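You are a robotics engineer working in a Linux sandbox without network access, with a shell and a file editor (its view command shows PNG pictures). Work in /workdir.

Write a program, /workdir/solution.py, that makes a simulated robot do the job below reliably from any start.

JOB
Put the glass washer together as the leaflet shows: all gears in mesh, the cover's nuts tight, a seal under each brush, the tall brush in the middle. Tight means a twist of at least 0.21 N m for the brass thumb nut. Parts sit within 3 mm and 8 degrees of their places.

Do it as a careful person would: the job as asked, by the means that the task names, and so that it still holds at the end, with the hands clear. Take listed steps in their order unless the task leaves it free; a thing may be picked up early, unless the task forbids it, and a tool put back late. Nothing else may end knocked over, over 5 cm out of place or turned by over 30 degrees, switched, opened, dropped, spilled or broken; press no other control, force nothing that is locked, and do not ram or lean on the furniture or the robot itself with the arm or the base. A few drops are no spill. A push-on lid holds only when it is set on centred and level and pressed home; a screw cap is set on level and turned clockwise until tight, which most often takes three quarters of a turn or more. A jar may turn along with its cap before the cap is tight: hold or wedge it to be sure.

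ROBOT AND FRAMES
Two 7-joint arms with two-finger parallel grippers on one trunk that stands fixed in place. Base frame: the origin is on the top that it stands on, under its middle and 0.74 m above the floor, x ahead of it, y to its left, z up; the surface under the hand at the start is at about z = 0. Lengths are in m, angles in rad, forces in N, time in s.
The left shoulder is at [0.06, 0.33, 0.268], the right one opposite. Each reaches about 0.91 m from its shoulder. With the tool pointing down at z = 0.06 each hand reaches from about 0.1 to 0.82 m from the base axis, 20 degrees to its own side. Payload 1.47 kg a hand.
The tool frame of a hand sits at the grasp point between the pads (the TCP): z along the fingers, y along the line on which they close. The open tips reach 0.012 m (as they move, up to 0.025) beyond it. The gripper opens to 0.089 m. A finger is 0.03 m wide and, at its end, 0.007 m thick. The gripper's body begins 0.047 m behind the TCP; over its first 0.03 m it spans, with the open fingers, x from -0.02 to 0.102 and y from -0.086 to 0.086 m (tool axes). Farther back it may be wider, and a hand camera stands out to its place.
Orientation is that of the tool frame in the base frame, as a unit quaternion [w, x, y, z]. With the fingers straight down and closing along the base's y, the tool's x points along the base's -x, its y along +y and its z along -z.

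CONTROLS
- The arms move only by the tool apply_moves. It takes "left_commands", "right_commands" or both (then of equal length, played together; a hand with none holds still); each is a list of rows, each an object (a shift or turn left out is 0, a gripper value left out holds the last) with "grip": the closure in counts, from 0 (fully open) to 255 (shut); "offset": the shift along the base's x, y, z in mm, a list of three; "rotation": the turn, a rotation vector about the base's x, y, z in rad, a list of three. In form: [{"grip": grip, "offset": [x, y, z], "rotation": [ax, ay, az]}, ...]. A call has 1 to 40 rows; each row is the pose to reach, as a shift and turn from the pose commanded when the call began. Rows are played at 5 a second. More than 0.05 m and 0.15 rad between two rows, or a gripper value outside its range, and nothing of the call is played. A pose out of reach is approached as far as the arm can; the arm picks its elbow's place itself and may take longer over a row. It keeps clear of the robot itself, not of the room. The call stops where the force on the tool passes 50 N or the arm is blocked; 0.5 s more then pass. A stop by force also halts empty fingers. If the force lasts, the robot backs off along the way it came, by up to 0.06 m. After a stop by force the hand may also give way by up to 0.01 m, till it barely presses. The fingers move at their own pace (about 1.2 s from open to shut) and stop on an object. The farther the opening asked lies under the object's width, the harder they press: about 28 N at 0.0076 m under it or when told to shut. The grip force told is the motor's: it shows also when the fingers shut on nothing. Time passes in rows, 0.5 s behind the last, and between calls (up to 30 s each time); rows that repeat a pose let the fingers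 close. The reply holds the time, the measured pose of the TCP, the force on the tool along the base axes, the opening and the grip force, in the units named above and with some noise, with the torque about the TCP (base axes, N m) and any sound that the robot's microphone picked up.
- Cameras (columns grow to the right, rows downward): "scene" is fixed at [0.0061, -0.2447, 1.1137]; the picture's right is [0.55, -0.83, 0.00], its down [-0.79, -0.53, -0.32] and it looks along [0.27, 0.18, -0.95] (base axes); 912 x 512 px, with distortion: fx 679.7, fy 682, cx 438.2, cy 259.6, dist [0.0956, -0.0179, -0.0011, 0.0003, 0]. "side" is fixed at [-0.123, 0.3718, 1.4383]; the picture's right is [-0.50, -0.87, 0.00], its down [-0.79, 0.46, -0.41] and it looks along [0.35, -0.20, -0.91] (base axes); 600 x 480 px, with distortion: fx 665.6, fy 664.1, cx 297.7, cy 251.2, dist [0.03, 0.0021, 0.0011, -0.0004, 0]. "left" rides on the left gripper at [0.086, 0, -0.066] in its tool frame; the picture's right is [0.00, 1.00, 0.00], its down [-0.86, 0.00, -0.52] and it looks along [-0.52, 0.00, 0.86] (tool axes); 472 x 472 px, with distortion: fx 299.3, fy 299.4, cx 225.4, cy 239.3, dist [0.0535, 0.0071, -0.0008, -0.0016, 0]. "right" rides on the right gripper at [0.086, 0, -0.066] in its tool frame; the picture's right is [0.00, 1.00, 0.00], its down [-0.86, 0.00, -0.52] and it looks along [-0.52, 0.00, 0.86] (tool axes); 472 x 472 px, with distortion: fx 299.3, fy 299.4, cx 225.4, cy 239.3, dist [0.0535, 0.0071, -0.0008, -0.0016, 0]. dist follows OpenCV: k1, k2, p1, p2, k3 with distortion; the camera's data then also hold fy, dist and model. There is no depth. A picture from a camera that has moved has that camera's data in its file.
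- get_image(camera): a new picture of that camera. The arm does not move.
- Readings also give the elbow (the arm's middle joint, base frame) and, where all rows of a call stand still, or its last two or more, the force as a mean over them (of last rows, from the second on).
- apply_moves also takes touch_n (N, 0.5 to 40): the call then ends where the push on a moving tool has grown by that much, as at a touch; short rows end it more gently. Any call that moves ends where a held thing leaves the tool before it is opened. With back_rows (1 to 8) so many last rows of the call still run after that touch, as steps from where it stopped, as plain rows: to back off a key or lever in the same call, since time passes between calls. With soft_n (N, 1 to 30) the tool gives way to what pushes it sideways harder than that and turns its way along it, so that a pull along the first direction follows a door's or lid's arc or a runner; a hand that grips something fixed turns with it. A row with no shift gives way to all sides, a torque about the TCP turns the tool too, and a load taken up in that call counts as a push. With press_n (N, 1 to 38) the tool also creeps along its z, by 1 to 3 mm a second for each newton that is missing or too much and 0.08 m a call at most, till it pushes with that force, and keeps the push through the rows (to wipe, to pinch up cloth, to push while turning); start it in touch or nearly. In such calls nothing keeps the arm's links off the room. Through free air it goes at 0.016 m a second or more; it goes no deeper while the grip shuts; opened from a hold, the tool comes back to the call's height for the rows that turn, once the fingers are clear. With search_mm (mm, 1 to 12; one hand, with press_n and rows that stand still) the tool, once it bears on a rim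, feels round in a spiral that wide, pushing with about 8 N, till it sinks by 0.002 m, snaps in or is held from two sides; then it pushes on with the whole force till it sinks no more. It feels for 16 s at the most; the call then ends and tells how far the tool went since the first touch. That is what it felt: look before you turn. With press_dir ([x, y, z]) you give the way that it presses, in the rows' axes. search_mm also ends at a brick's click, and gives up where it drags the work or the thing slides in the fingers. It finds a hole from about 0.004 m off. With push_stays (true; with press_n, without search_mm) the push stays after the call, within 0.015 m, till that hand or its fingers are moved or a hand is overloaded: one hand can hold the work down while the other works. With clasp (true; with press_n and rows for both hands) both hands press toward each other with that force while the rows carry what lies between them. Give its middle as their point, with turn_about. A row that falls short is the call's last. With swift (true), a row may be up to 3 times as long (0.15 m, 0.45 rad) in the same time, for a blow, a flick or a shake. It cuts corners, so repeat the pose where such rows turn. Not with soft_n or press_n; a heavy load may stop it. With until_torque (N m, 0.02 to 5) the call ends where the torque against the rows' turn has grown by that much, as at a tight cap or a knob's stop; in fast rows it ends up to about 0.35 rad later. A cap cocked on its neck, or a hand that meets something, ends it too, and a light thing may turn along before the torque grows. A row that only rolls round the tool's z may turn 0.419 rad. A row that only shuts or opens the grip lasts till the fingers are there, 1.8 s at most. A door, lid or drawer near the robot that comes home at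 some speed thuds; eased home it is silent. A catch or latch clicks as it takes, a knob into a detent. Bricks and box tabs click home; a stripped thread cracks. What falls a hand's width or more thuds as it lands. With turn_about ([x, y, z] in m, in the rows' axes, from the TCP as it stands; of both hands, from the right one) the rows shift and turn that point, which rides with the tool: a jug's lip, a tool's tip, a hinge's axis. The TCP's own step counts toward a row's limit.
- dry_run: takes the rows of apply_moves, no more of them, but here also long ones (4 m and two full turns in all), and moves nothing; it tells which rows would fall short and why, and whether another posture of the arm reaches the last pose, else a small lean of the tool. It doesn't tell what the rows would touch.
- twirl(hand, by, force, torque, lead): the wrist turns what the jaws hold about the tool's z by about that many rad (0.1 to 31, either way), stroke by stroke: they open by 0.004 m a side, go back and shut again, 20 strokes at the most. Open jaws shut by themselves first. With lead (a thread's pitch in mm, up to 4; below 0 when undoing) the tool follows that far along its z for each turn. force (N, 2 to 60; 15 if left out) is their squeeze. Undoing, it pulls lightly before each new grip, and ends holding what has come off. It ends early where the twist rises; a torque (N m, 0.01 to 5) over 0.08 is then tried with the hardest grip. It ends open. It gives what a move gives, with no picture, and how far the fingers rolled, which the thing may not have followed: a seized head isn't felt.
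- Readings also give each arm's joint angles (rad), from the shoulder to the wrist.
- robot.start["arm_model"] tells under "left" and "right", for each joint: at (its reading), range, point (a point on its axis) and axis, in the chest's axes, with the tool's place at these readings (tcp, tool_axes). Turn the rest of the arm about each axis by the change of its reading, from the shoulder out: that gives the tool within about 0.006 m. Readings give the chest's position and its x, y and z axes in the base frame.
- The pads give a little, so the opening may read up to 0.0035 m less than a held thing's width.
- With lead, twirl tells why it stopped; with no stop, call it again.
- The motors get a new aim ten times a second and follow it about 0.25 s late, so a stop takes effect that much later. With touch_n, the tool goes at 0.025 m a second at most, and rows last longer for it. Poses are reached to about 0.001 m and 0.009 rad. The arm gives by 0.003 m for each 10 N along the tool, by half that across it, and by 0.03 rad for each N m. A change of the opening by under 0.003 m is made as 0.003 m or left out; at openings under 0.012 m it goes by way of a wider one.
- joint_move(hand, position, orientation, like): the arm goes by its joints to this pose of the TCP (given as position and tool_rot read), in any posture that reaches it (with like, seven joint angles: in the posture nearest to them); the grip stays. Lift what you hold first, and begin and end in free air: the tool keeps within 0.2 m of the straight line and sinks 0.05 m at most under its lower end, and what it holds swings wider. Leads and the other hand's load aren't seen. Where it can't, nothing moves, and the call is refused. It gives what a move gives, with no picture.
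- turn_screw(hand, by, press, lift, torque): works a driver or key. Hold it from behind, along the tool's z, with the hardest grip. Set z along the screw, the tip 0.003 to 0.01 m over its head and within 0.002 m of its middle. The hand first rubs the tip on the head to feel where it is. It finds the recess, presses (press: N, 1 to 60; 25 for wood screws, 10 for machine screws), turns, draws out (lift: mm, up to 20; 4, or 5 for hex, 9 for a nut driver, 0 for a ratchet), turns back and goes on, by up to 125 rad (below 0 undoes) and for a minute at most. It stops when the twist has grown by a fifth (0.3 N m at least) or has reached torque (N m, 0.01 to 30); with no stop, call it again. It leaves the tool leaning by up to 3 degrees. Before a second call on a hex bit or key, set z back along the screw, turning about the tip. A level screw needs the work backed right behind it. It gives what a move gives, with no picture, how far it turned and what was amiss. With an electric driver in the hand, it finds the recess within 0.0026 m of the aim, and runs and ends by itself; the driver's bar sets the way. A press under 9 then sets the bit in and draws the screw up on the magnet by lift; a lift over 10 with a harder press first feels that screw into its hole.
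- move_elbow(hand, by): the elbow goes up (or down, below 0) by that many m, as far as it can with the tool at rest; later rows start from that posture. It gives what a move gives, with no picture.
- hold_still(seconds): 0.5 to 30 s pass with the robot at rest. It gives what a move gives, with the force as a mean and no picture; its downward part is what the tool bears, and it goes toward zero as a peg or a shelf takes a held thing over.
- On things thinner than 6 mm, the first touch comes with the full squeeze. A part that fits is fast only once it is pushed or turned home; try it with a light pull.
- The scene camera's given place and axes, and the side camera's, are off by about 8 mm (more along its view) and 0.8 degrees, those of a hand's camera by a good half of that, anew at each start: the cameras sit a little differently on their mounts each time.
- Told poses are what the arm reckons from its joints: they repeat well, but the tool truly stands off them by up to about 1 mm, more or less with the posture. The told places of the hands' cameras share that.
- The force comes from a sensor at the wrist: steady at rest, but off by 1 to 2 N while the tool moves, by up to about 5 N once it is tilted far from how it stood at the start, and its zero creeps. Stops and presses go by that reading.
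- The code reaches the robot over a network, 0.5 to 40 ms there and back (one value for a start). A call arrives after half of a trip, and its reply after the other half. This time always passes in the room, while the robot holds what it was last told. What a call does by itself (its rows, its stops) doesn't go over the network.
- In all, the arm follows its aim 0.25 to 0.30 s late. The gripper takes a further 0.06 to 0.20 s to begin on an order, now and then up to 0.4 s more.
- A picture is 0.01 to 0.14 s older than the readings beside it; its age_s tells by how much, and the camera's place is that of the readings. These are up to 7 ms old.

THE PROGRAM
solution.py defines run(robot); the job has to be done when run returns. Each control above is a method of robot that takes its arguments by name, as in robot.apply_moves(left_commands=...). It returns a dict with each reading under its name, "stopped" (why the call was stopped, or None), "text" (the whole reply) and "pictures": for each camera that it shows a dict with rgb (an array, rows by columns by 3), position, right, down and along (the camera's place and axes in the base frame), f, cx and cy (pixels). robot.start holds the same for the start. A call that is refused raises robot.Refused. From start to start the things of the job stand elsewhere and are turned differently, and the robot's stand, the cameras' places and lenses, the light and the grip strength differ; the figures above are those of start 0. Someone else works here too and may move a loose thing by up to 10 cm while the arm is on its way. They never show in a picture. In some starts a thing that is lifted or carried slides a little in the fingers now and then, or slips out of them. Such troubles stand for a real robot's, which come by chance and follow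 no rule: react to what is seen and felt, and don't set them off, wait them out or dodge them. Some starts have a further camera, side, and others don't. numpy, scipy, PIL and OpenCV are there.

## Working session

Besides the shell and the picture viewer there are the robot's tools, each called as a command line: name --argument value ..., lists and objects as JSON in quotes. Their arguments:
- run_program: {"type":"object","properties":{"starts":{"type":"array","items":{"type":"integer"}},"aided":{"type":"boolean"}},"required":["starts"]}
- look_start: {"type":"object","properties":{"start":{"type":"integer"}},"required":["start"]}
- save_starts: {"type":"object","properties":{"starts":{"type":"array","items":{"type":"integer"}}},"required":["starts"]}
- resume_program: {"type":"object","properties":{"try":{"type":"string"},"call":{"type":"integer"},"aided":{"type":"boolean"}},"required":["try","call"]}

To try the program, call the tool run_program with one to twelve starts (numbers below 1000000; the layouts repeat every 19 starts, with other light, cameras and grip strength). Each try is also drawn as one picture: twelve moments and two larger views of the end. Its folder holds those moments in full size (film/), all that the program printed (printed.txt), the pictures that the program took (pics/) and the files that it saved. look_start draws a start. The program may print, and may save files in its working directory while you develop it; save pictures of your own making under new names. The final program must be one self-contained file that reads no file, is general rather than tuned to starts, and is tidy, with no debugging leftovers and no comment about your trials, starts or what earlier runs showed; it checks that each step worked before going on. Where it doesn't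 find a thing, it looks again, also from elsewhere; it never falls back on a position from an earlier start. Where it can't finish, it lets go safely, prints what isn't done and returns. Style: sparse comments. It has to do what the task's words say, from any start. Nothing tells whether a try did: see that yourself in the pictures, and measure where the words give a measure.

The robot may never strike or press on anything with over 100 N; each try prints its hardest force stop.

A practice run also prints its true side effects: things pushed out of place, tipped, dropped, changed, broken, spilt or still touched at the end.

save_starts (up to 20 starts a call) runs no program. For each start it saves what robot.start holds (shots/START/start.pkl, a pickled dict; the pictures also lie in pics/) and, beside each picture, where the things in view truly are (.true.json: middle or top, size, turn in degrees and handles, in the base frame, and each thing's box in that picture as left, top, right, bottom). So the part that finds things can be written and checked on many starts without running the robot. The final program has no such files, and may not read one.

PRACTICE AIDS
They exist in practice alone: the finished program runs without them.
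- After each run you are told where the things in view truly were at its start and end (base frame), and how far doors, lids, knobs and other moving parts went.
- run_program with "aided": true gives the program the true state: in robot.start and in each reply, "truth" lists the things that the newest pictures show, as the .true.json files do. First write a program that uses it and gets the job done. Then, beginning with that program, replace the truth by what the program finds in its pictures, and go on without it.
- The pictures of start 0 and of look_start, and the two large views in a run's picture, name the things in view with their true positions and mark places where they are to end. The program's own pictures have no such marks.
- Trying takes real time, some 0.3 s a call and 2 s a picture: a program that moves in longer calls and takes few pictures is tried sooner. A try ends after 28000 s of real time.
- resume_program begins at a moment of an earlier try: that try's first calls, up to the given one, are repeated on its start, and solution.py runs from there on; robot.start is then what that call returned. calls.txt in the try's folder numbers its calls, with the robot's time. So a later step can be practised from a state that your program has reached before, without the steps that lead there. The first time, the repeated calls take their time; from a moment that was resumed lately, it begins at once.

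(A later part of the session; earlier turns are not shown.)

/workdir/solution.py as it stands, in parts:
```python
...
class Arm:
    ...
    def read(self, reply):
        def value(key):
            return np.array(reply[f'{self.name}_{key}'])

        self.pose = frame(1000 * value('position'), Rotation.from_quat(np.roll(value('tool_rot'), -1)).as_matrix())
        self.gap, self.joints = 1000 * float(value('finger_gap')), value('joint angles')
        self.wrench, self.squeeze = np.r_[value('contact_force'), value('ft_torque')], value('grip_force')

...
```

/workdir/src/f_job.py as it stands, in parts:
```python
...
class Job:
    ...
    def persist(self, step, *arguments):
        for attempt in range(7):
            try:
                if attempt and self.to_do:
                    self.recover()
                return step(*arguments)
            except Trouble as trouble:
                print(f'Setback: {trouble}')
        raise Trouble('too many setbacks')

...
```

```bash
cd /workdir && cat src/c_find.py; cat dev/lg.sh
```

```text
# ---------------------------------------------------------------- finding parts

CELL = 2
GRID = np.stack(np.meshgrid(np.arange(-100, 700, CELL), np.arange(-800, 800, CELL), [0.0]), -1)[:, :, 0]
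HUES = {SEAL: (-20, 10), PINION: (10, 29), NUT: (29, 62), TALL_BRUSH: (-155, -115), 'tray': (125, 175)}


def colour_mask(view, kind):
    rgb = cv2.GaussianBlur(view.rgb, (0, 0), .8)
    grey = rgb.mean(2)
    plain = (grey > 70) & (grey < 235) & (np.ptp(rgb, axis=2) < .35 * grey) & (rgb[..., 1] < 1.07 * grey)
    white = np.median(np.vstack([rgb[plain], (150, 140, 130)]), 0)
    hue, saturation, value = cv2.split(cv2.cvtColor((rgb / white).astype(np.float32), cv2.COLOR_RGB2HSV))
    if kind is SHORT_BRUSH:
        return value < .42
    low, high = HUES[kind]
    vivid = {TALL_BRUSH: .6, 'tray': .22}.get(kind, .36)
    return (wrap(hue) > low) & (wrap(hue) < high) & (saturation > vivid) & (value > .2)


def top_view(views, images, layers, z, step=1):
    """The images blended on a level plane, leaving out what known things hide; NaN where unseen."""
    points = (GRID[::step, ::step] + z * UP).reshape(-1, 3)
    total = weights = 0
    for view, image, levels in zip(views, images, layers):
        pixels = view.project(points).astype(np.float32).reshape(len(GRID) // step, -1, 2)
        distance = length(points - view.camera[:3, 3]).reshape(pixels.shape[:2])
        free = (cv2.dilate(levels, np.ones((5, 5))) < z).astype(np.uint8)
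        weight = cv2.remap(free, pixels, None, cv2.INTER_NEAREST) * (distance < 620) / distance ** 3
        total = total + weight * cv2.remap(image.astype(np.float32), pixels, None, cv2.INTER_LINEAR)
        weights = weights + weight
    return total / np.where(weights > 0, weights, np.nan)


def ring_mean(image, inner, outer, waves=0):
    """For each cell, the mean over a ring round it, or the strength and phase of a wave along that ring."""
    side = np.arange(-(outer // CELL), outer // CELL + 1) * CELL
    offsets = side + 1j * side[:, None]
    ring = (abs(offsets) >= inner) & (abs(offsets) <= outer)
    kernel = ring * np.exp(1j * waves * np.angle(offsets)) / ring.sum()
    image = np.nan_to_num(image)
    return cv2.filter2D(image, -1, kernel.real) + (1j * cv2.filter2D(image, -1, kernel.imag) if waves else 0)


def grain(image):
    """The edges in an image, as complex numbers up to 1 at twice the angle of their normals."""
    down, across = np.gradient(cv2.GaussianBlur(image, (5, 5), 1))
    slope = np.nan_to_num(across + 1j * down)
    return slope ** 2 / (abs(slope) ** 2 + .03)


def peaks(score, least, spacing, most=10):
    score = np.nan_to_num(score)
    for _ in range(most):
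        cell = np.unravel_index(score.argmax(), score.shape)
        if score[cell] < least:
            return
        yield cell
        cv2.circle(score, (int(cell[1]), int(cell[0])), spacing // CELL, 0, -1)


def spot_coloured(kind, views, layers, z):
    seen = top_view(views, [colour_mask(view, kind) for view in views], layers, z + 8)
    radius = int(kind.radius) + 2
    score = ring_mean(seen, 0, radius) - 2 * ring_mean(seen, radius + 5, radius + 10)
    return [upright(*GRID[cell]) for cell in peaks(score, .27, 24)]


def spot_gears(kind, views, layers, z):
    grey = top_view(views, [view.channels['glint'] for view in views], layers, z + 9)
    seen = np.isfinite(grey) * 1.0
    detail = np.tanh((grey - ring_mean(grey, 0, 8) / (ring_mean(seen, 0, 8) + 1e-6)) / 5)
    wave = ring_mean(detail, 24, 31, 12)
    return [upright(*GRID[cell], np.angle(wave[cell], deg=True) / 12 + flip)
            for cell in peaks(abs(wave), .17, 50) for flip in (0, 15)]


def spot_brushes(kind, views, layers, z):
    masks = [colour_mask(view, kind) for view in views]
    slices = [top_view(views, masks, layers, z + h) for h in np.linspace(15, kind.height - 30, 4)]
    cap = top_view(views, [view.channels['glint'] for view in views], layers, z + kind.height)
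    body = np.mean([ring_mean(cut, 13, 21) - .5 * ring_mean(cut, 32, 42) for cut in slices], 0)
    score = body + np.clip(ring_mean(cap, 0, 8) - ring_mean(cap, 13, 19), -50, 50) / 250
    return [upright(*GRID[cell]) for cell in peaks(score * (body > .35), .55, 44)]


def spot_plates(kind, views, layers, z):
    """Looks for the rectangle that base and cover share."""
    corners = kind.pieces[0].points
    grey = top_view(views, [view.rgb[..., 0] ** .5 for view in views], layers, z + corners[:, 2].max(), 2)
    spectrum = np.fft.fft2(grain(grey))
    (w, h, _), run = corners.max(0), np.linspace(-1, 1, 50)
    outline = np.r_[w + 1j * h * run, -w + 1j * h * run, w * run + 1j * h, w * run - 1j * h] / (2 * CELL)
    found = []
    for yaw in np.arange(0, 180, 2.5):
        spin, template = np.exp(1j * np.radians(yaw)), np.zeros(grey.shape, complex)
        cells = np.round(outline * spin)
        np.add.at(template, (cells.imag.astype(int), cells.real.astype(int)), np.repeat([1, -1], 100) * spin ** 2 / 200)
        score = np.fft.ifft2(spectrum * np.fft.fft2(template).conj()).real
        found += [(score[cell], upright(*GRID[::2, ::2][cell], yaw)) for cell in peaks(score, .3, 10, 4)]
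    poses = []
    for _, pose in sorted(found, key=lambda item: -item[0]):
        if all(apart(pose, other) > 12 for other in poses):
            poses.append(pose)
    return poses[:8]


SPOTTERS = {BASE: spot_plates, COVER: spot_plates, GEAR: spot_gears, TALL_BRUSH: spot_brushes, SHORT_BRUSH: spot_brushes}


def find_trays(views):
    green = top_view(views, [colour_mask(view, 'tray') for view in views], [view.layers([]) for view in views], 10)
    mask = cv2.morphologyEx((green > .4).astype(np.uint8), cv2.MORPH_CLOSE, np.ones((25, 25)))
    outlines = cv2.findContours(mask, cv2.RETR_EXTERNAL, cv2.CHAIN_APPROX_SIMPLE)[0]
    return [(upright(*GRID[0, 0, :2] + CELL * np.array(centre), 0, yaw), np.array(size) * CELL / 2)
            for centre, size, yaw in map(cv2.minAreaRect, outlines) if min(size) * CELL > 150]


def sighting(part, views, layers, others, slack):
    """Measures a part in the views that show it best; gives its pose, how well it matches and how much shows."""
    points = carry(part.pose, np.vstack([piece.points for piece in part.kind.pieces[:2]]))
    shown = [(sample(levels, view.project(points), np.inf) < points[:, 2]).mean() for view, levels in zip(views, layers)]
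    worth = [seen ** 3 / length(view.camera[:3, 3] - part.position) for view, seen in zip(views, shown)]
    pose, share = max((measure(views[k], part, others, slack) for k in np.argsort(worth)[-2:]
                       if worth[k] >= .6 * max(worth)), key=lambda result: result[1])
    return pose, share, max(shown)


def find(kind, views, others, z, support=None, least=.52):
    """The parts of a kind that stand at about a height, best first; support gives the height under a place."""
    layers = [view.layers(others) for view in views]
    scored = []
    for pose in SPOTTERS.get(kind, spot_coloured)(kind, views, layers, z):
        part = Part(kind, at_height(pose, support(pose) if support else z))
        if abs(part.position[2] - z) < 6:
            part.pose, share, _ = sighting(part, views, layers, others, 10)
            scored.append((share, part))
    found = []
    for share, part in sorted(scored, key=lambda item: -item[0]):
        alone = all(apart(part.pose, other.pose) > .8 * (min(kind.radius, 30) + min(other.kind.radius, 25))
                    for other in found + others if abs(other.position[2] - z) < 15)
        if alone and share > max(least, {BASE: .72, COVER: .75, GEAR: .55, SEAL: .6, NUT: .6}.get(kind, 0)):
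            found.append(part)
    return found


def clues(kind, view, others):
    """Where a picture shows a part's colour, or the fine detail of gear teeth, off the known things."""
    known = view.layers([part for part in others if part.kind not in (BASE, COVER)]) > -50
    if kind is GEAR:
        known |= cv2.morphologyEx(view.layers(others), cv2.MORPH_GRADIENT, np.ones((3, 3))) > 0
        grey, edges = (15 * view.rgb[..., 0] ** .5).astype(np.uint8), grain(view.rgb[..., 0] ** .5)
        means = cv2.blur(np.dstack([edges.real, edges.imag, abs(edges) + 1e-3]), (15, 15))
        mask = (cv2.absdiff(grey, cv2.medianBlur(grey, 11)) > 7) * (1 - length(means[..., :2]) / means[..., 2])
    else:
        mask = colour_mask(view, kind)
    return mask * (cv2.blur(known * 1.0, (9, 9)) < .01)


def hub(kind):
    """The point of a part that gives it away."""
    return BOSS * UP if kind is COVER else kind.flank[0].points.mean(0)


def spot_fallen(kind, views, others, area):
    """Points over an area where the hub of a part may be, however it lies."""
    layers = [view.layers([part for part in others if part.kind.height > 100]) for view in views]
    images = [view.rgb[..., 0] ** .5 if kind is COVER else clues(kind, view, others) for view in views]
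    heights, scores = np.arange(10, 161, 6), []
    for z in heights:
        seen = top_view(views, images, layers, z)
        if kind is COVER:
            edges = grain(seen)
            scores.append(sum(ring_mean(edges.real, *radii, 2).real + ring_mean(edges.imag, *radii, 2).imag
                              for radii in ((6, 9), (17, 20))))
        else:
            scores.append(ring_mean(seen ** 2, 0, max(kind.radius, kind.height / 3)))
    best, score = heights[np.argmax(scores, 0)], np.max(scores, 0) * area
    return [GRID[cell] + best[cell] * UP for cell in peaks(score, .01 + score.max() / 4, 60, 5)]


def find_fallen(kind, point, views, others):
    """Fits a part with its hub near a point to several views, starting from all attitudes; None if it isn't there."""
    layers, size = [view.layers(others) for view in views], 10 + kind.height / 6
    around = point + rings((kind.radius + kind.height / 2, 0))
    worth = [(sample(levels, view.project(around), np.inf) < point[2] + 40).mean() ** 3 / length(view.camera[:3, 3] - point)
             for view, levels in zip(views, layers)]
    sights = [(views[k], kind.flank, point[2] + kind.radius, layers[k])
              for k in np.argsort(worth)[-4:] if worth[k] >= .4 * sorted(worth)[-2]]

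    def fitted(attitude):
        def pose(x):
            return frame(point) @ nudge(x) @ attitude @ frame(-hub(kind))

        fit = Fit(sights, lambda x: [inverse(view.camera) @ pose(x) for view, *_ in sights], 6)
        fit.search((.7 * size, .7 * size, 1.4 * size, 280, 280, 280), 5).search((3, 3, 6, 120, 120, 120), 2)
        return np.mean(fit.refine([30] * 3 + [500] * 3).shares()), pose(fit.x)

    share, pose = max((fitted(frame(rotation=turn(np.radians(tilt) * toward(heading))) @ upright(0, 0, 0, spin))
                       for tilt in range(0, {COVER: 31, SEAL: 91}.get(kind, 181), 30)
                       for heading in np.arange(0, 360, 360 / int(11.9 * np.sin(np.radians(tilt)) + 1))
                       for spin in range(0, 180 if kind is COVER else 1, 20)), key=lambda result: result[0])
    return Part(kind, pose) if share > .6 else None


def seal_shows(view, pose):
    return sample(colour_mask(view, SEAL), view.project(carry(pose, rings((10, 9))))).mean() > .4


def find_held(view, load):
    """The pose of a part in the hand, where it may have slid or spun, and how well it matches."""
    kind = load.kind
    lever = max(length(load.position) - 15, kind.radius)
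    pose, share = measure_held(view, load, 3, 0, (0, 6, 3000 / lever), (.05, 9, 3))
    spins = np.arange(0, min(kind.period / 2, 20) + 1, 200 / kind.radius)
    for slide, spin in sorted(product(np.arange(-11, kind.height - kind.hold, 7), {*spins, *-spins}), key=length):
        if share < (.8 if slide > 0 and not spin else .66):
            other = measure_held(view, load, slide, spin, (5, 6, 8000 / lever), (3, 15, 200))
            pose, share = other if other[1] > max(share + .12, .68) else (pose, share)
    return pose, share
#!/bin/bash
# lg.sh start from to : compact log
d=$(ls -d /workdir/runs/*_start$1 | tail -1); [ -d "$1" ] && d=$1
awk -v a=${2:-0} -v b=${3:-99999} '/^[0-9]/{n=$1} n>=a&&n<=b' $d/log.txt | grep -v ROUTE | sed -E 's/ q \[[^]]*\]//; s/ \([0-9]+\)//; s/put_on\///; s/ st 0 //; s/ +/ /g; s/\[ /[/g; s/stopped in row ([0-9]+) \((left|right) hand\)/STOP\1/' | cut -c1-${W:-170}
```

```bash
cd /workdir && cat src_v5/[a-y]_*.py > solution.py && python -c "compile(open('solution.py').read(),'s','exec')" && for s in 0 2 5 9 17 6 8 1 3 4 7 18; do echo "=== $s"; grep -E "^(PRINT|DROP|COCK|MODE)|HINTS|FALLEN|RESCUE" runs/025_start$s/log.txt | sed -E 's/ +/ /g' | cut -c1-150 | head -0; grep -cE "^DROP" runs/025_start$s/log.txt; done; echo; grep -E "^(PRINT|DROP|COCK|MODE)|HINTS|FALLEN|RESCUE" runs/025_start1/log.txt | sed -E 's/ +/ /g' | cut -c1-150; grep -n COCK -A45 runs/025_start1/log.txt | grep -v ROUTE | sed -E 's/ q \[[^]]*\]//; s/ \([0-9]+\)//; s/ +/ /g' | cut -c1-190
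```

```text
=== 0
4
=== 2
4
=== 5
4
=== 9
3
=== 17
5
=== 6
2
=== 8
4
=== 1
0
=== 3
4
=== 4
1
=== 7
4
=== 18
4

MODE 2
COCK
PRINT 11 the seal is cocked
PRINT 11 stopped in row 2 (right hand): the force on the tool passed 
PRINT 11 stopped in row 2 (right hand): the force on the tool passed 
PRINT sim 381 s, real 892 s, cpu 32 s
318:COCK
319-247 349.8 r fit/put_on/grip [336.5 -25.4 160.9] h57.8/0.1 gap 32.0 g 0.0 F [-0.2 -0.5 -0.6] M -0.01 st 0 
320-248 350.7 r fit/put_on/rise [336. -25.8 179.8] h57.8/0.1 gap 32.0 g 0.2 F [-0.1 -0.6 -0.4] M 0.00 st 0 
321-249 351.4 r fit/push_home/reach_over/settle [333.9 -27.4 172.4] h57.8/-0.1 gap 32.0 g 0.1 F [-0.1 -0.4 -0.1] M 0.01 st 0 
322-250 352.6 r fit/push_home/reach_over/grip [333.9 -27.3 173.5] h57.8/-0.1 gap 8.4 g 0.1 F [ 0.2 -0.6 -0.3] M 0.00 st 0 
323-251 353.6 r fit/push_home/bear_down [334. -27.1 170.2] h57.8/-0.1 gap 8.4 g 0.2 F [-0.1 -0.7 0. ] M 0.00 st 0 
324-252 354.5 r fit/push_home/bear_down [334.2 -26.7 168.4] h57.8/0.0 gap 8.4 g 0.1 F [-0.1 -0.7 2.2] M 0.00 st 0 
325-253 355.5 r fit/push_home/bear_down [334.3 -26.5 168.1] h57.8/0.1 gap 8.4 g 0.1 F [-1.8 -1.6 7.4] M 0.01 st 0 
326-254 356.4 r fit/push_home/bear_down [333.9 -25.9 167.9] h57.8/0.1 gap 8.8 g 0.9 F [-2.9 -2.9 12.6] M 0.02 st 0 
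327-255 357.2 r fit/push_home/bear_down [333.8 -25.9 167.8] h57.9/0.2 gap 8.8 g 1.2 F [-3.5 -2.8 15.9] M 0.02 st 0 
328-256 358.5 r fit/push_home [332.8 -25.8 167.8] h57.9/0.6 gap 6.4 g 10.4 F [-3.1 -0.3 17.6] M 0.02 st 0 
329-257 359.3 r fit/push_home/bear_down [330.2 -25.9 167.1] h58.0/0.4 gap 0.0 g 4.9 F [-5.7 0.1 17.9] M -0.01 st 0 
330-258 360.0 r fit/push_home [329.8 -26.7 166.6] h57.9/0.6 gap 0.0 g 4.8 F [-2.1 2.1 15.2] M 0.00 st 0 
331-259 361.0 r fit/push_home/bear_down [329.7 -26.8 166.5] h57.9/0.6 gap 0.0 g 4.4 F [-2.6 -0.1 19.8] M 0.00 st 0 
332-260 361.7 r fit/push_home/bear_down [329.7 -26.6 166.5] h57.8/0.6 gap 0.0 g 5.1 F [-3.2 -4.5 26.1] M 0.02 st 0 
333-261 362.5 r fit/push_home [329.6 -26.9 166.5] h57.9/0.9 gap 0.0 g 4.8 F [-2.5 1.4 23.8] M -0.01 st 0 
334-262 363.5 r fit/push_home [333.3 -27.7 172.8] h57.9/-0.1 gap 8.0 g 0.0 F [ 0. -0.8 -0.8] M 0.01 st 0 stopped in row 3 (right hand): the held thing left the tool; the commanded pose is no
335-263 364.2 r fit/push_home [334.3 -27.5 172.7] h58.0/-0.1 gap 8.0 g 0.0 F [-0.5 -0.6 -0.6] M 0.00 st 0 
336-264 365.4 r fit/push_home/grip [334.4 -26.5 172.7] h58.0/-0.1 gap 34.0 g 0.1 F [-0.3 -0.4 -0.6] M 0.00 st 0 
337-265 367.1 r fit/push_home/lower [333.9 -27.2 156.7] h58.0/-0.1 gap 34.0 g 0.1 F [-0.1 -0.5 -0.4] M 0.00 st 0 
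338-266 368.8 r fit/push_home/lift/grip [334. -27.2 156.8] h58.0/-0.1 gap 24.8 g 13.3 F [-0.1 -0.6 -0.2] M 0.01 st 0 
339-267 370.6 r fit/push_home/lift/rise [333. -26.6 226.8] h58.0/0.1 gap 24.4 g 14.3 F [-1.6 1.9 -4.6] M 0.01 st 0 
340-PRINT 11 the seal is cocked
342-268 373.0 r recover/let_go/set_down/travel [ 279.9 -242.8 128.7] h-26.0/0.2 gap 23.2 g 10.4 F [-0.2 -0.7 -0.3] M 0.01 st 0 
343-269 374.3 r recover/let_go/set_down/travel [ 283.7 -239.9 107.7] h-25.7/0.3 gap 23.2 g 10.2 F [-1.4 -1.6 -0.3] M 0.02 st 0 stopped in row 2 (right hand): the force on the tool passed its
344-PRINT 11 stopped in row 2 (right hand): the force on the tool passed 
346-270 375.3 r recover/let_go/set_down/travel [ 284.3 -240.4 130.8] h-25.7/0.4 gap 23.2 g 10.4 F [-0.4 -0.3 -0.4] M 0.00 st 0 
347-271 376.1 r recover/let_go/set_down/travel [ 279.7 -242.1 129.3] h-26.1/0.0 gap 23.2 g 10.4 F [-0.2 -0.5 -0.8] M 0.01 st 0 
348-272 377.4 r recover/let_go/set_down/travel [ 280. -241.5 107. ] h-26.1/-0.4 gap 23.2 g 10.2 F [-1.4 -0.2 2.9] M 0.04 st 0 stopped in row 2 (right hand): the force on the tool passed its 
349-PRINT 11 stopped in row 2 (right hand): the force on the tool passed 
351-273 378.5 r let_go/set_down/travel [ 279.6 -242.3 129.1] h-26.2/-0.4 gap 23.2 g 10.4 F [-0.3 -0.7 -0.5] M 0.00 st 0 
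352-274 379.6 r let_go/set_down/travel [ 279.7 -242.2 129.1] h-26.2/-0.3 gap 23.2 g 10.5 F [-0.4 -0.9 -0.4] M 0.00 st 0 
353-275 380.6 r let_go/set_down/travel [ 285.9 -240. 106. ] h-25.5/0.1 gap 23.2 g 10.4 F [-0.2 -1.1 -0.3] M 0.01 st 0 stopped in row 2 (right hand): the force on the tool passed its limit at
354-PRINT sim 381 s, real 892 s, cpu 32 s
```

```bash
cd /workdir && cat > dev/k.sh <<'E'
#!/bin/bash
d=$(ls -d /workdir/runs/*_start$1 | tail -1)
awk '/^[0-9]/{n=$1} /^(PRINT|DROP|COCK)|HINTS|FALLEN|RESCUE/{print n, $0}' $d/log.txt | sed -E 's/ +/ /g; s/\[ /[/g; s/([0-9])\.[0-9]+/\1/g; s/\. / /g; s/array//' | cut -c1-${W:-130}
E
chmod +x dev/k.sh; for s in 0 9 5; do echo "=== $s"; dev/k.sh $s; done
```

```text
=== 0
58 DROP pinion 0 [359 -271 163]
59 PRINT 0 X pinion
105 PRINT 0 the pinion is not in the hand as it should be
170 DROP gear 0 [379 -116 169]
171 PRINT 2 X gear
241 HINTS gear [298 -110 46.] [140 74 160.] [172 -24 160.] [102 358 10.] [102 -306 10.]
253 FALLEN gear [298 -110 46.] [179, 182, 187, 190, 194, 198, 202, 205, 209, 212, 216, 220, 224, 227, 231, 234, 238, 242, 245, 248
253 RESCUE PLAN left 99 (-105, 1, 82)
253 RESCUE PLAN right 97 (-105, 1, 82)
266 FALLEN gear [140 74 160.] [179, 182, 187, 190, 194, 198, 202, 205, 209, 212, 216, 220, 224, 227, 231, 234, 238, 242, 258, 261,
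279 FALLEN gear [172 -24 160.] [179, 182, 187, 190, 194, 198, 202, 205, 209, 212, 216, 220, 224, 227, 231, 234, 238, 242, 271, 274
285 FALLEN gear [102 358 10.] [179, 182, 187, 190, 194, 198, 202, 205, 209, 212, 216, 220, 224, 227, 231, 234, 238, 242, 286] None
293 FALLEN gear [102 -306 10.] [179, 182, 187, 190, 194, 198, 202, 205, 209, 212, 216, 220, 224, 227, 231, 234, 238, 242, 294] Non
342 DROP gear 0 [273 -153 195]
343 PRINT 4 X gear
410 HINTS gear [206 -368 52.] [300 -110 52.] [172 -24 160.] [140 74 160.] [114 -70 130.]
425 FALLEN gear [206 -368 52.] [353, 356, 360, 363, 367, 371, 375, 378, 381, 385, 388, 391, 395, 398, 401, 405, 408, 411, 415, 418
425 RESCUE PLAN left 49 (-55, 55, -94)
425 RESCUE PLAN right 21 (-55, 55, -94)
452 FALLEN gear [300 -110 52.] [353, 356, 360, 363, 367, 371, 375, 378, 381, 385, 388, 391, 395, 398, 401, 405, 408, 411, 444, 447
452 RESCUE PLAN left 33 (-75, 32, 86)
452 RESCUE PLAN right 32 (-75, 32, 86)
482 FALLEN gear [214 -393 37] [472, 475, 478, 483] (([244, -371 , 25]), 110, 42)
482 RESCUE PLAN left 8 (-55, 55, -141)
482 RESCUE PLAN right 9 (-55, 55, -141)
488 PRINT 4 stopped in row 3 (right hand): the force on the tool passed 
527 PRINT 5 the hand met something at the gear
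588 HINTS gear [224 -380 34.] [172 -24 160.] [142 72 160.] [296 -388 154.] [112 -70 124.]
601 FALLEN gear [224 -380 34.] [537, 540, 543, 546, 549, 552, 555, 558, 561, 565, 568, 571, 574, 577, 580, 583, 586, 589, 593, 596
601 RESCUE PLAN left 8 (-55, 55, -139)
601 RESCUE PLAN right 9 (-55, 55, -139)
636 DROP gear 0 [301 10 186 ]
637 PRINT 5 X gear
708 HINTS gear [268 -38 88.] [142 70 160.] [172 -24 160.] [126 -70 136.] [102 -306 10.]
720 FALLEN gear [268 -38 88.] [646, 649, 654, 658, 662, 666, 669, 673, 677, 681, 684, 688, 691, 695, 699, 703, 706, 709, 712, 715,
720 RESCUE PLAN left 55 (-125, 39, 84)
720 RESCUE PLAN right 54 (-125, 39, 84)
720 PRINT 5 the right arm has no clear way
722 PRINT 6 the right arm has no clear way
723 PRINT 6 the right arm has no clear way
724 PRINT 6 the right arm has no clear way
725 PRINT sim 1446 s, real 2847 s, cpu 531 s
=== 9
58 DROP pinion 0 [352 -165 150]
59 PRINT 0 X pinion
81 PRINT 0 the pinion is not in the hand as it should be
141 DROP gear 0 [278 -94 215]
142 PRINT 2 X gear
208 HINTS gear [544 436 160.] [556 -420 64.] [292 -162 40.] [544 326 160.] [144 -70 160.]
212 PRINT 2 the left arm has no clear way
273 HINTS gear [544 440 160.] [552 -412 64.] [288 -160 34.] [544 326 160.] [144 -70 160.]
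278 PRINT 2 the left arm has no clear way
288 PRINT 3 the hand met something at the gear
349 HINTS gear [376 -122 28.] [556 -420 52.] [544 436 160.] [544 374 160.] [150 -70 160.]
362 FALLEN gear [376 -122 28.] [298, 301, 304, 307, 310, 313, 317, 320, 323, 326, 329, 332, 335, 338, 341, 344, 347, 350, 354, 357
362 RESCUE PLAN left 31 (-125, -14, -172)
362 RESCUE PLAN right 32 (-125, -14, -172)
393 FALLEN gear [224 -301 38] [383, 388, 391, 394] (([244, -272, 25]), 110, 55)
393 RESCUE PLAN left 26 (-85, 25, -128)
393 RESCUE PLAN right 28 (-85, 25, -128)
420 FALLEN gear [226 -293 37] [412, 415, 418, 421] (([240, -262, 24]), 111, 66)
420 RESCUE PLAN left 25 (-75, 36, -115)
420 RESCUE PLAN right 27 (-75, 36, -115)
455 FALLEN gear [217 -289 38] [441, 446, 451, 456] None
458 PRINT 3 the right arm has no clear way
524 HINTS gear [222 -330 46.] [284 -308 136.] [544 436 160.]
543 FALLEN gear [222 -330 46.] [469, 472, 475, 478, 481, 486, 491, 495, 498, 501, 504, 507, 510, 513, 516, 519, 522, 525, 531, 536
543 RESCUE PLAN left 26 (-75, 32, -127)
543 RESCUE PLAN right 31 (-75, 32, -131)
584 FALLEN gear [212 -292 37] [570, 575, 580, 585] None
596 FALLEN gear [284 -308 136.] [469, 472, 475, 478, 481, 486, 491, 495, 498, 501, 504, 507, 510, 513, 516, 519, 522, 525, 588, 59
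602 PRINT 3 the left arm has no clear way
615 DROP gear 0 [372 100 147]
616 PRINT 4 X gear
680 HINTS gear [174 -324 16.] [234 -318 94.] [436 6 40.]
696 FALLEN gear [174 -324 16.] [624, 627, 630, 633, 636, 639, 642, 645, 648, 653, 656, 660, 664, 668, 671, 675, 678, 681, 684, 689
696 RESCUE PLAN left 85 (-45, -30, 3)
696 RESCUE PLAN right 16 (-45, -30, -7)
700 PRINT 4 stopped in row 6 (right hand): the arm was blocked (arm near
703 PRINT 4 the right hand cannot rise
706 PRINT 5 the right hand cannot rise
709 PRINT 5 the right hand cannot rise
712 PRINT 5 the right hand cannot rise
715 PRINT 6 the right hand cannot rise
718 PRINT 6 the right hand cannot rise
721 PRINT 6 the right hand cannot rise
724 PRINT sim 1444 s, real 2783 s, cpu 578 s
=== 5
58 DROP pinion 0 [406 -422 157]
59 PRINT 0 X pinion
114 DROP gear 0 [338 -241 152]
115 PRINT 2 X gear
182 HINTS gear [268 -188 58.] [548 240 100.] [172 2 160.] [548 68 160.] [548 176 160.]
194 FALLEN gear [268 -188 58.] [123, 126, 129, 132, 135, 138, 143, 146, 150, 153, 157, 161, 165, 168, 172, 175, 179, 183, 186, 189
194 RESCUE PLAN left 71 (-95, 8, 98)
194 RESCUE PLAN right 72 (-105, -2, 97)
205 PRINT 2 the hand met something at the gear
268 HINTS gear [268 -188 58.] [548 238 94.] [548 54 154.] [548 176 160.] [172 4 160.]
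281 FALLEN gear [268 -188 58.] [214, 217, 220, 223, 226, 229, 232, 235, 238, 241, 245, 249, 254, 257, 260, 263, 266, 269, 273, 276
281 RESCUE PLAN left 70 (-105, -2, 97)
281 RESCUE PLAN right 70 (-105, -2, 97)
289 PRINT 2 the hand met something at the gear
318 DROP gear 0 [287 -163 149]
319 PRINT 4 X gear
384 HINTS gear [268 -190 58.] [548 238 94.] [548 66 154.] [548 142 160.] [172 2 160.]
397 FALLEN gear [268 -190 58.] [327, 330, 333, 336, 339, 342, 345, 348, 354, 357, 361, 365, 369, 372, 375, 379, 382, 385, 389, 392
397 RESCUE PLAN left 78 (-85, 17, 98)
397 RESCUE PLAN right 46 (-55, 47, 97)
405 PRINT 4 the hand met something at the gear
466 HINTS gear [268 -192 58.] [548 238 94.] [548 176 160.] [172 2 160.] [548 68 160.]
479 FALLEN gear [268 -192 58.] [413, 416, 419, 422, 425, 428, 431, 434, 437, 440, 444, 448, 452, 455, 458, 461, 464, 467, 471, 474
479 RESCUE PLAN left 79 (-85, 18, 98)
479 RESCUE PLAN right 58 (-55, 48, 98)
486 PRINT 4 the hand met something at the gear
492 PRINT 5 the hand met something at the gear
551 HINTS gear [268 -192 58.] [548 240 100.] [548 68 154.] [548 142 160.] [172 2 160.]
564 FALLEN gear [268 -192 58.] [500, 503, 506, 509, 512, 515, 518, 521, 524, 527, 530, 533, 537, 540, 543, 546, 549, 552, 556, 559
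564 RESCUE PLAN left 80 (-85, 19, 98)
564 RESCUE PLAN right 61 (-65, 39, 97)
592 FALLEN gear [302 -445 37] [584, 587, 590, 593] (([297, -408, 25]), 109, 97)
592 RESCUE PLAN left 10 (-55, 54, -83)
592 RESCUE PLAN right 10 (-55, 54, -83)
620 PRINT 5 the left arm has no clear way
684 HINTS gear [548 236 94.] [172 2 160.] [548 66 154.] [548 142 160.] [548 0 64.]
696 PRINT 5 the left arm has no clear way
708 DROP cover 0 [381 63 171]
709 PRINT 6 X cover
774 HINTS cover [396 94 70.] [308 198 130.] [418 -252 16.] [194 -48 82.] [498 -326 28.]
787 FALLEN cover [396 94 70.] [717, 720, 723, 726, 729, 732, 737, 740, 744, 747, 751, 755, 759, 762, 765, 769, 772, 775, 779, 782,
787 RESCUE PLAN left 0 (-5, -25, 48)
787 RESCUE PLAN right 0 (5, -15, 57)
826 PRINT sim 1688 s, real 3286 s, cpu 709 s
```

```bash
cd /workdir; for d in runs/0{19,21,22,24}_*; do n=$(grep -h "Setback" $d/printed.txt | sed 's/Setback: //' | cut -c1-48 | head -4 | tr '\n' ';'); [ -n "$n" ] && echo "$(basename $d): $n"; done
```

```text
019_start57: the short brush slipped out of the hand;the tall brush slipped out of the hand;
019_start58: the nut is not where it was seen;the fingers missed the nut;the fingers missed the nut;the fingers missed the nut;
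019_start59: the base is not where it was;
019_start61: the gear slipped out of the hand;the seal is not on its seat;the seal is not in the hand as it should be;no seal is in sight;
019_start63: the seal is not on its seat;no seal is in sight;no seal is in sight;no seal is in sight;
019_start64: stopped in row 2 (right hand): the force on the ;stopped in row 3 (right hand): the force on the ;
019_start65: the pinion is not where it was seen;stopped in row 4 (right hand): the force on the ;the fingers missed the seal;stopped in row 3 (right hand): the force on the ;
019_start66: the fingers missed the seal;
019_start67: the right arm refused a move: it found no way th;the right arm refused a move: it found no way th;the right arm refused a move: it found no way th;the right arm refused a move: it found no way th;
019_start68: the pinion is not where it was seen;the right arm refused a move: it found no way th;the right arm refused a move: it found no way th;the right arm refused a move: it found no way th;
021_start69: the fingers missed the gear;
021_start71: the pinion does not go on;the gear slipped out of the hand;the fingers met something at the seal;the fingers met something at the seal;
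021_start72: stopped in row 1 (right hand): the force on the ;
021_start73: the fingers missed the gear;the fingers met something at the seal;the fingers met something at the seal;
021_start74: the gear is not where it was seen;stopped in row 1 (right hand): the force on the ;
021_start75: the nut slipped out of the hand;
021_start77: the fingers met something at the seal;
021_start80: the tall brush slipped out of the hand;
021_start86: the fingers missed the gear;
021_start87: the gear is not in the hand as it should be;the fingers missed the gear;the fingers met something at the seal;the fingers met something at the seal;
022_start106: the gear is not where it was seen;
022_start109: the fingers missed the seal;the seal fell off its shaft;
022_start110: the base is not in sight;the base is not in sight;the base is not in sight;the base is not in sight;
022_start111: the fingers missed the nut;
022_start76: the hand met something at the seal;
022_start81: the gear is not where it was seen;
022_start83: the seal is not in the hand as it should be;
022_start84: the cover slipped out of the hand;no cover is in sight;no cover is in sight;no cover is in sight;
024_start112: the seal is not where it was seen;
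024_start114: the pinion does not go on;the short brush slipped out of the hand;the short brush is not where it was seen;no short brush is in sight;
024_start115: the seal slipped out of the hand;
024_start116: the washer is not where it was;
024_start117: the seal is not where it was seen;
024_start118: the pinion does not go on;the cover slipped out of the hand;the cover slipped out of the hand;the hand met something at the seal;
024_start119: the short brush slipped out of the hand;
024_start120: the pinion is not where it was seen;the pinion does not go on;stopped in row 2 (right hand): the force on the ;the seal fell off its shaft;
024_start122: the gear slipped out of the hand;the nut slipped out of the hand;
```

```bash
cd /workdir && cat src/a_shapes.py
```

```text
"""Puts the glass washer together. Lengths are in mm, headings and leans in degrees."""
from dataclasses import dataclass
from itertools import product

import cv2
import numpy as np
from scipy.spatial.transform import Rotation

inverse = np.linalg.inv
UP = np.array([0.0, 0.0, 1.0])


class Trouble(Exception):
    """A step did not work."""


class Refusal(Trouble):
    """The robot would not begin a move."""


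# ---------------------------------------------------------------- geometry

def length(vectors):
    return np.linalg.norm(vectors, axis=-1)


def wrap(angle, period=360):
    return (angle + period / 2) % period - period / 2


def azimuth(vector):
    return np.degrees(np.arctan2(vector[1], vector[0]))


def toward(heading):
    a = np.radians(heading)
    return np.stack([np.cos(a), np.sin(a), 0 * a], -1)


def turn(vector):
    return cv2.Rodrigues(np.array(vector, float))[0]


def turn_between(start, end):
    return Rotation.from_matrix(end[:3, :3] @ start[:3, :3].T).as_rotvec()


def frame(position=(0, 0, 0), rotation=np.eye(3)):
    pose = np.eye(4)
    pose[:3, :3], pose[:3, 3] = rotation, position
    return pose


def upright(x, y, z=0, yaw=0):
    return frame((x, y, z), turn(np.radians(yaw) * UP))


def nudge(change):
    """A small shift in mm and turn in mrad."""
    return frame(change[:3], turn(np.array(change[3:6]) / 1000))


def nudged(pose, change):
    return frame(pose[:3, 3] + change[:3], nudge(change)[:3, :3] @ pose[:3, :3])


def raised(pose, by):
    return frame(by * UP) @ pose


def at_height(pose, z):
    return raised(pose, z - pose[2, 3])


def spun(pose, by):
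    return frame(pose[:3, 3], turn(np.radians(by) * UP) @ pose[:3, :3])


def carry(pose, points):
    return np.asarray(points) @ pose[:3, :3].T + pose[:3, 3]


def apart(a, b):
    return length(a[:2, 3] - b[:2, 3])


def tool_pose(position, heading, lean=0):
    """The camera sits toward the heading; a positive lean swings the fingers that way."""
    down = turn(np.radians(heading) * UP) @ np.diag([1.0, -1.0, -1.0])
    return frame(position, down @ turn([0, np.radians(lean), 0]))


def heading_of(tool):
    return wrap(azimuth(tool[:, 1]) + 90)


def lean_of(tool):
    return azimuth((-tool[2, 2], tool[2, 0]))


def tilt_of(pose):
    return azimuth((pose[2, 2], length(pose[:2, 2])))


# ---------------------------------------------------------------- the parts

@dataclass(eq=False)
class Piece:
    """A convex bit of a part, and how its outline stands out in a picture."""
    points: np.ndarray
    contrast: str = None
    level: float = None     # higher pieces hide lower ones
    foot: float = -np.inf   # the outline counts from this height up

    def __post_init__(self):
        if self.level is None:
            self.level = self.points[:, 2].max()


@dataclass(eq=False)
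class Kind:
    name: str
    count: int
    pieces: list
    blocks: list       # the room that it takes up
    width: float = 0   # between the pads
    hold: float = 0    # height of the fingertips over its underside
    period: float = 0  # turn that maps it onto itself, 0 if it is round
    play: float = 2    # how far over its seat it may seem to stop
    flank: list = None  # its pieces as they look from the side

    def __post_init__(self):
        self.flank = self.flank or [Piece(piece.points, piece.contrast, piece.level) for piece in self.pieces]
        self.height = max(top for *_, top in self.blocks)
        self.radius = length(self.blocks[0][2:4]) + self.blocks[0][4]
        self.opening = max(self.width + 9, 34)
        self.tall = self.height > 50
        self.least_lean = -55 if self.tall else -35  # beyond that the camera meets the ground


@dataclass(eq=False)
class Part:
    kind: Kind
    pose: np.ndarray

    @property
    def position(self):
        return self.pose[:3, 3]

    @property
    def points(self):
        return carry(self.pose, np.vstack([piece.points for piece in self.kind.flank]))


def rings(*profile, at=(0, 0), n=24):
    around = toward(np.arange(n) * 360 / n)
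    return np.vstack([radius * around + (*at, z) for radius, z in profile])


def box(xs, ys, zs):
    return np.array(list(product(xs, ys, zs)), float)


def teeth(count, *flank):
    tooth = [(r, side * w, z) for r, w in flank for side in (-1, 1) for z in (2.2, 9.8)]
    tooth = np.vstack([tooth, box((flank[0][0], flank[-1][0] - .7), (-.4, .4), (0, 12))])
    return [Piece(carry(upright(0, 0, 0, k * 360 / count), tooth), 'any') for k in range(count)]


def block(radius, top, at=(0, 0), half=(0, 0)):
    """An upright box with rounded corners."""
    return (*at, *half, radius, top)


def rim(w, h, radius, top):
    return [block(radius, top, at, half) for s in (-1, 1) for at, half in (((s * w, 0), (0, h)), ((0, s * h), (w, 0)))]


def brush(name, count, height):
    pieces = [Piece(rings((23, 5), (23, height - 25)), 'fuzzy'),
              Piece(rings((11, height - 22.4), (11, height - 3), (8, height)), 'any'),
              Piece(rings((8, height)), 'any', height + .1)]
    flank = [Piece(rings((25, 14), (25, height - 24)), 'fuzzy'), pieces[1], Piece(rings((12.5, 0), (12.5, 14)), 'any')]
    return Kind(name, count, pieces, [block(28, height - 21), block(11, height)], 22, height - 19, play=9, flank=flank)


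PITCH = 40.85
PINS = [(PITCH, PITCH), (0, 0), (-PITCH, PITCH), (-PITCH, -PITCH), (PITCH, -PITCH)]
DRIVE_PIN = (89.0, PITCH)
STUDS = [(-102.85, 0), (102.85, 0)]
TRAY_TOP, FLOOR, RIM, PIN_TOP, DRIVE_PIN_TOP, STUD_TOP, SHAFT_TOP = 5, 50, 68, 80.5, 66.5, 88, 135
PLATE, BOSS, THREAD = 4.7, 20.7, 1

BASE = Kind('base', 1,
            [Piece(box((-124.6, 124.6), (-86.7, 86.7), [RIM]), 'dark'),
             Piece(box((-124.6, 124.6), (-86.7, 86.7), (0, RIM))),
             Piece(rings((2.9, DRIVE_PIN_TOP - 1.3), (1.9, DRIVE_PIN_TOP), at=DRIVE_PIN), 'glint', RIM + 1)]
            + [Piece(rings((4, PIN_TOP - 2), (2.5, PIN_TOP), at=p), 'glint') for p in PINS]
            + [Piece(rings((3, 72), (3, STUD_TOP - 1), (2, STUD_TOP), at=p), 'any', foot=74) for p in STUDS],
            [block(0, FLOOR - 10, half=(124, 86)), *rim(122, 84, 2.6, RIM)]
            + [block(4, PIN_TOP, p) for p in PINS] + [block(5, STUD_TOP, p) for p in STUDS], period=360)
PINION = Kind('pinion', 1,
              [Piece(rings((13.3, 0), (13.3, 12)), 'any'), Piece(rings((3.9, 16)), 'any'),
               *teeth(8, (12, 3.5), (19.3, 2.9), (23.3, 1))],
              [block(23, 12), block(8, 16)], 43.5, 2.5, 45, play=9)
GEAR = Kind('gear', 5,
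            [Piece(rings((23.4, 0), (23.4, 12)), 'any'), Piece(rings((7, 12), (7, 82), (4.2, 85)), 'any', foot=50),
             *teeth(12, (22, 3.9), (29.7, 2.7), (33, 1.2))],
            [block(33, 12), block(7, 85)], 14, 50, 30)
COVER = Kind('cover', 1,
             [Piece(box((-125, 125), (-87, 87), (0, PLATE)), 'any'), Piece(rings((19, BOSS)), 'any'),
              Piece(rings((7.9, BOSS + .1)), 'dark')]
             + [Piece(rings((7.9, PLATE + .1), at=p), 'dark') for p in PINS if any(p)]
             + [Piece(rings((3.9, PLATE + .1), at=p), 'dark') for p in STUDS],
             [block(0, 0, half=(125, 87)), block(19, BOSS)], 38, 6.5, 180)
NUT = Kind('nut', 2,
           [Piece(rings((13.8, 4), (13.8, 15.2)), 'any'), Piece(rings((13.8, 15.3)), 'any'),
            Piece(rings((4.15, 15.4)), 'dark')], [block(14, 15.3)], 28, 4)
SEAL = Kind('seal', 5,
            [Piece(rings((12.2, 0), (12.2, 9.9)), 'any'), Piece(rings((12.25, 10)), 'any'),
             Piece(rings((8.5, 10.1)), 'any')], [block(12.25, 10)], 24.5, 2)
SHORT_BRUSH = brush('short brush', 4, 110.7)
TALL_BRUSH = brush('tall brush', 1, 150.7)
LOOSE_KINDS = TALL_BRUSH, SHORT_BRUSH, GEAR, COVER, PINION, NUT, SEAL
SHAFT = Kind('shaft', 5, [Piece(rings((7, 95), (7, SHAFT_TOP - 3), (4.2, SHAFT_TOP)), 'any', foot=105),
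                          Piece(rings((4.2, SHAFT_TOP)), 'any', SHAFT_TOP + .1)], [block(7, SHAFT_TOP)])


def fingertip(gap):
    """How far the fingers reach beyond the TCP at this opening."""
    return np.sqrt(55 ** 2 - (gap / 2 - 9) ** 2) - 29.9


def finger_pieces(gap):
    tip, half = fingertip(gap), gap / 2

    def plate(width, ys, end):
        return np.vstack([box((-width, width), ys, (tip - 50, end - 2)), box((2 - width, width - 2), ys, [end])])

    knuckle = np.vstack([box((-10, 17), (half + 2, half + 17), [tip - 40]),
                         box((-10, 17), (half + 1, half + 50), [tip - 68]),
                         box([20], (4 + half / 3, 60), [-50])])
    one = [Piece(plate(15.07, (half + .12, half + 2), tip - .98), 'dark', 1000),
           Piece(plate(15.54, (half + 2, half + 7.07), tip - .13), 'dark', 1000),
           Piece(box((-10, 11), (half + 4, half + 13.5), (tip - 50, tip - 10.5)), None, 1001),
           Piece(knuckle, None, 1001)]
    return one + [Piece(piece.points * (1, -1, 1), piece.contrast, piece.level) for piece in one]


def hand_discs(gap):
    """The hand's underside, as x, y, z and radius in the tool frame."""
    tip, half = fingertip(gap), gap / 2
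    one = [(x, half + 3.5, tip, 3.5) for x in (-12, -6, 0, 6, 12)]
    one += [(x, half + y, tip - z, 6) for x in (-7, 7)
            for y, z in ((7, 11), (7, 25), (10, 40), (19, 48), (30, 56), (41, 64))]
    one += [(1, 24, -47, 26), (21, 44, -47, 6), (-18, 44, -47, 6), (0, 20, -90, 33), (0, 20, -140, 38)]
    one += [(x, 0, z, 13) for x, z in ((45, -70), (64, -60), (80, -47), (92, -47), (92, -85))]
    one += [(x, 13, z, 14) for x in (-40, -58) for z in (-100, -150)] + [(0, 15, z, 48) for z in (-200, -260)]
    return np.vstack([one, np.multiply(one, (1, -1, 1, 1))])
```

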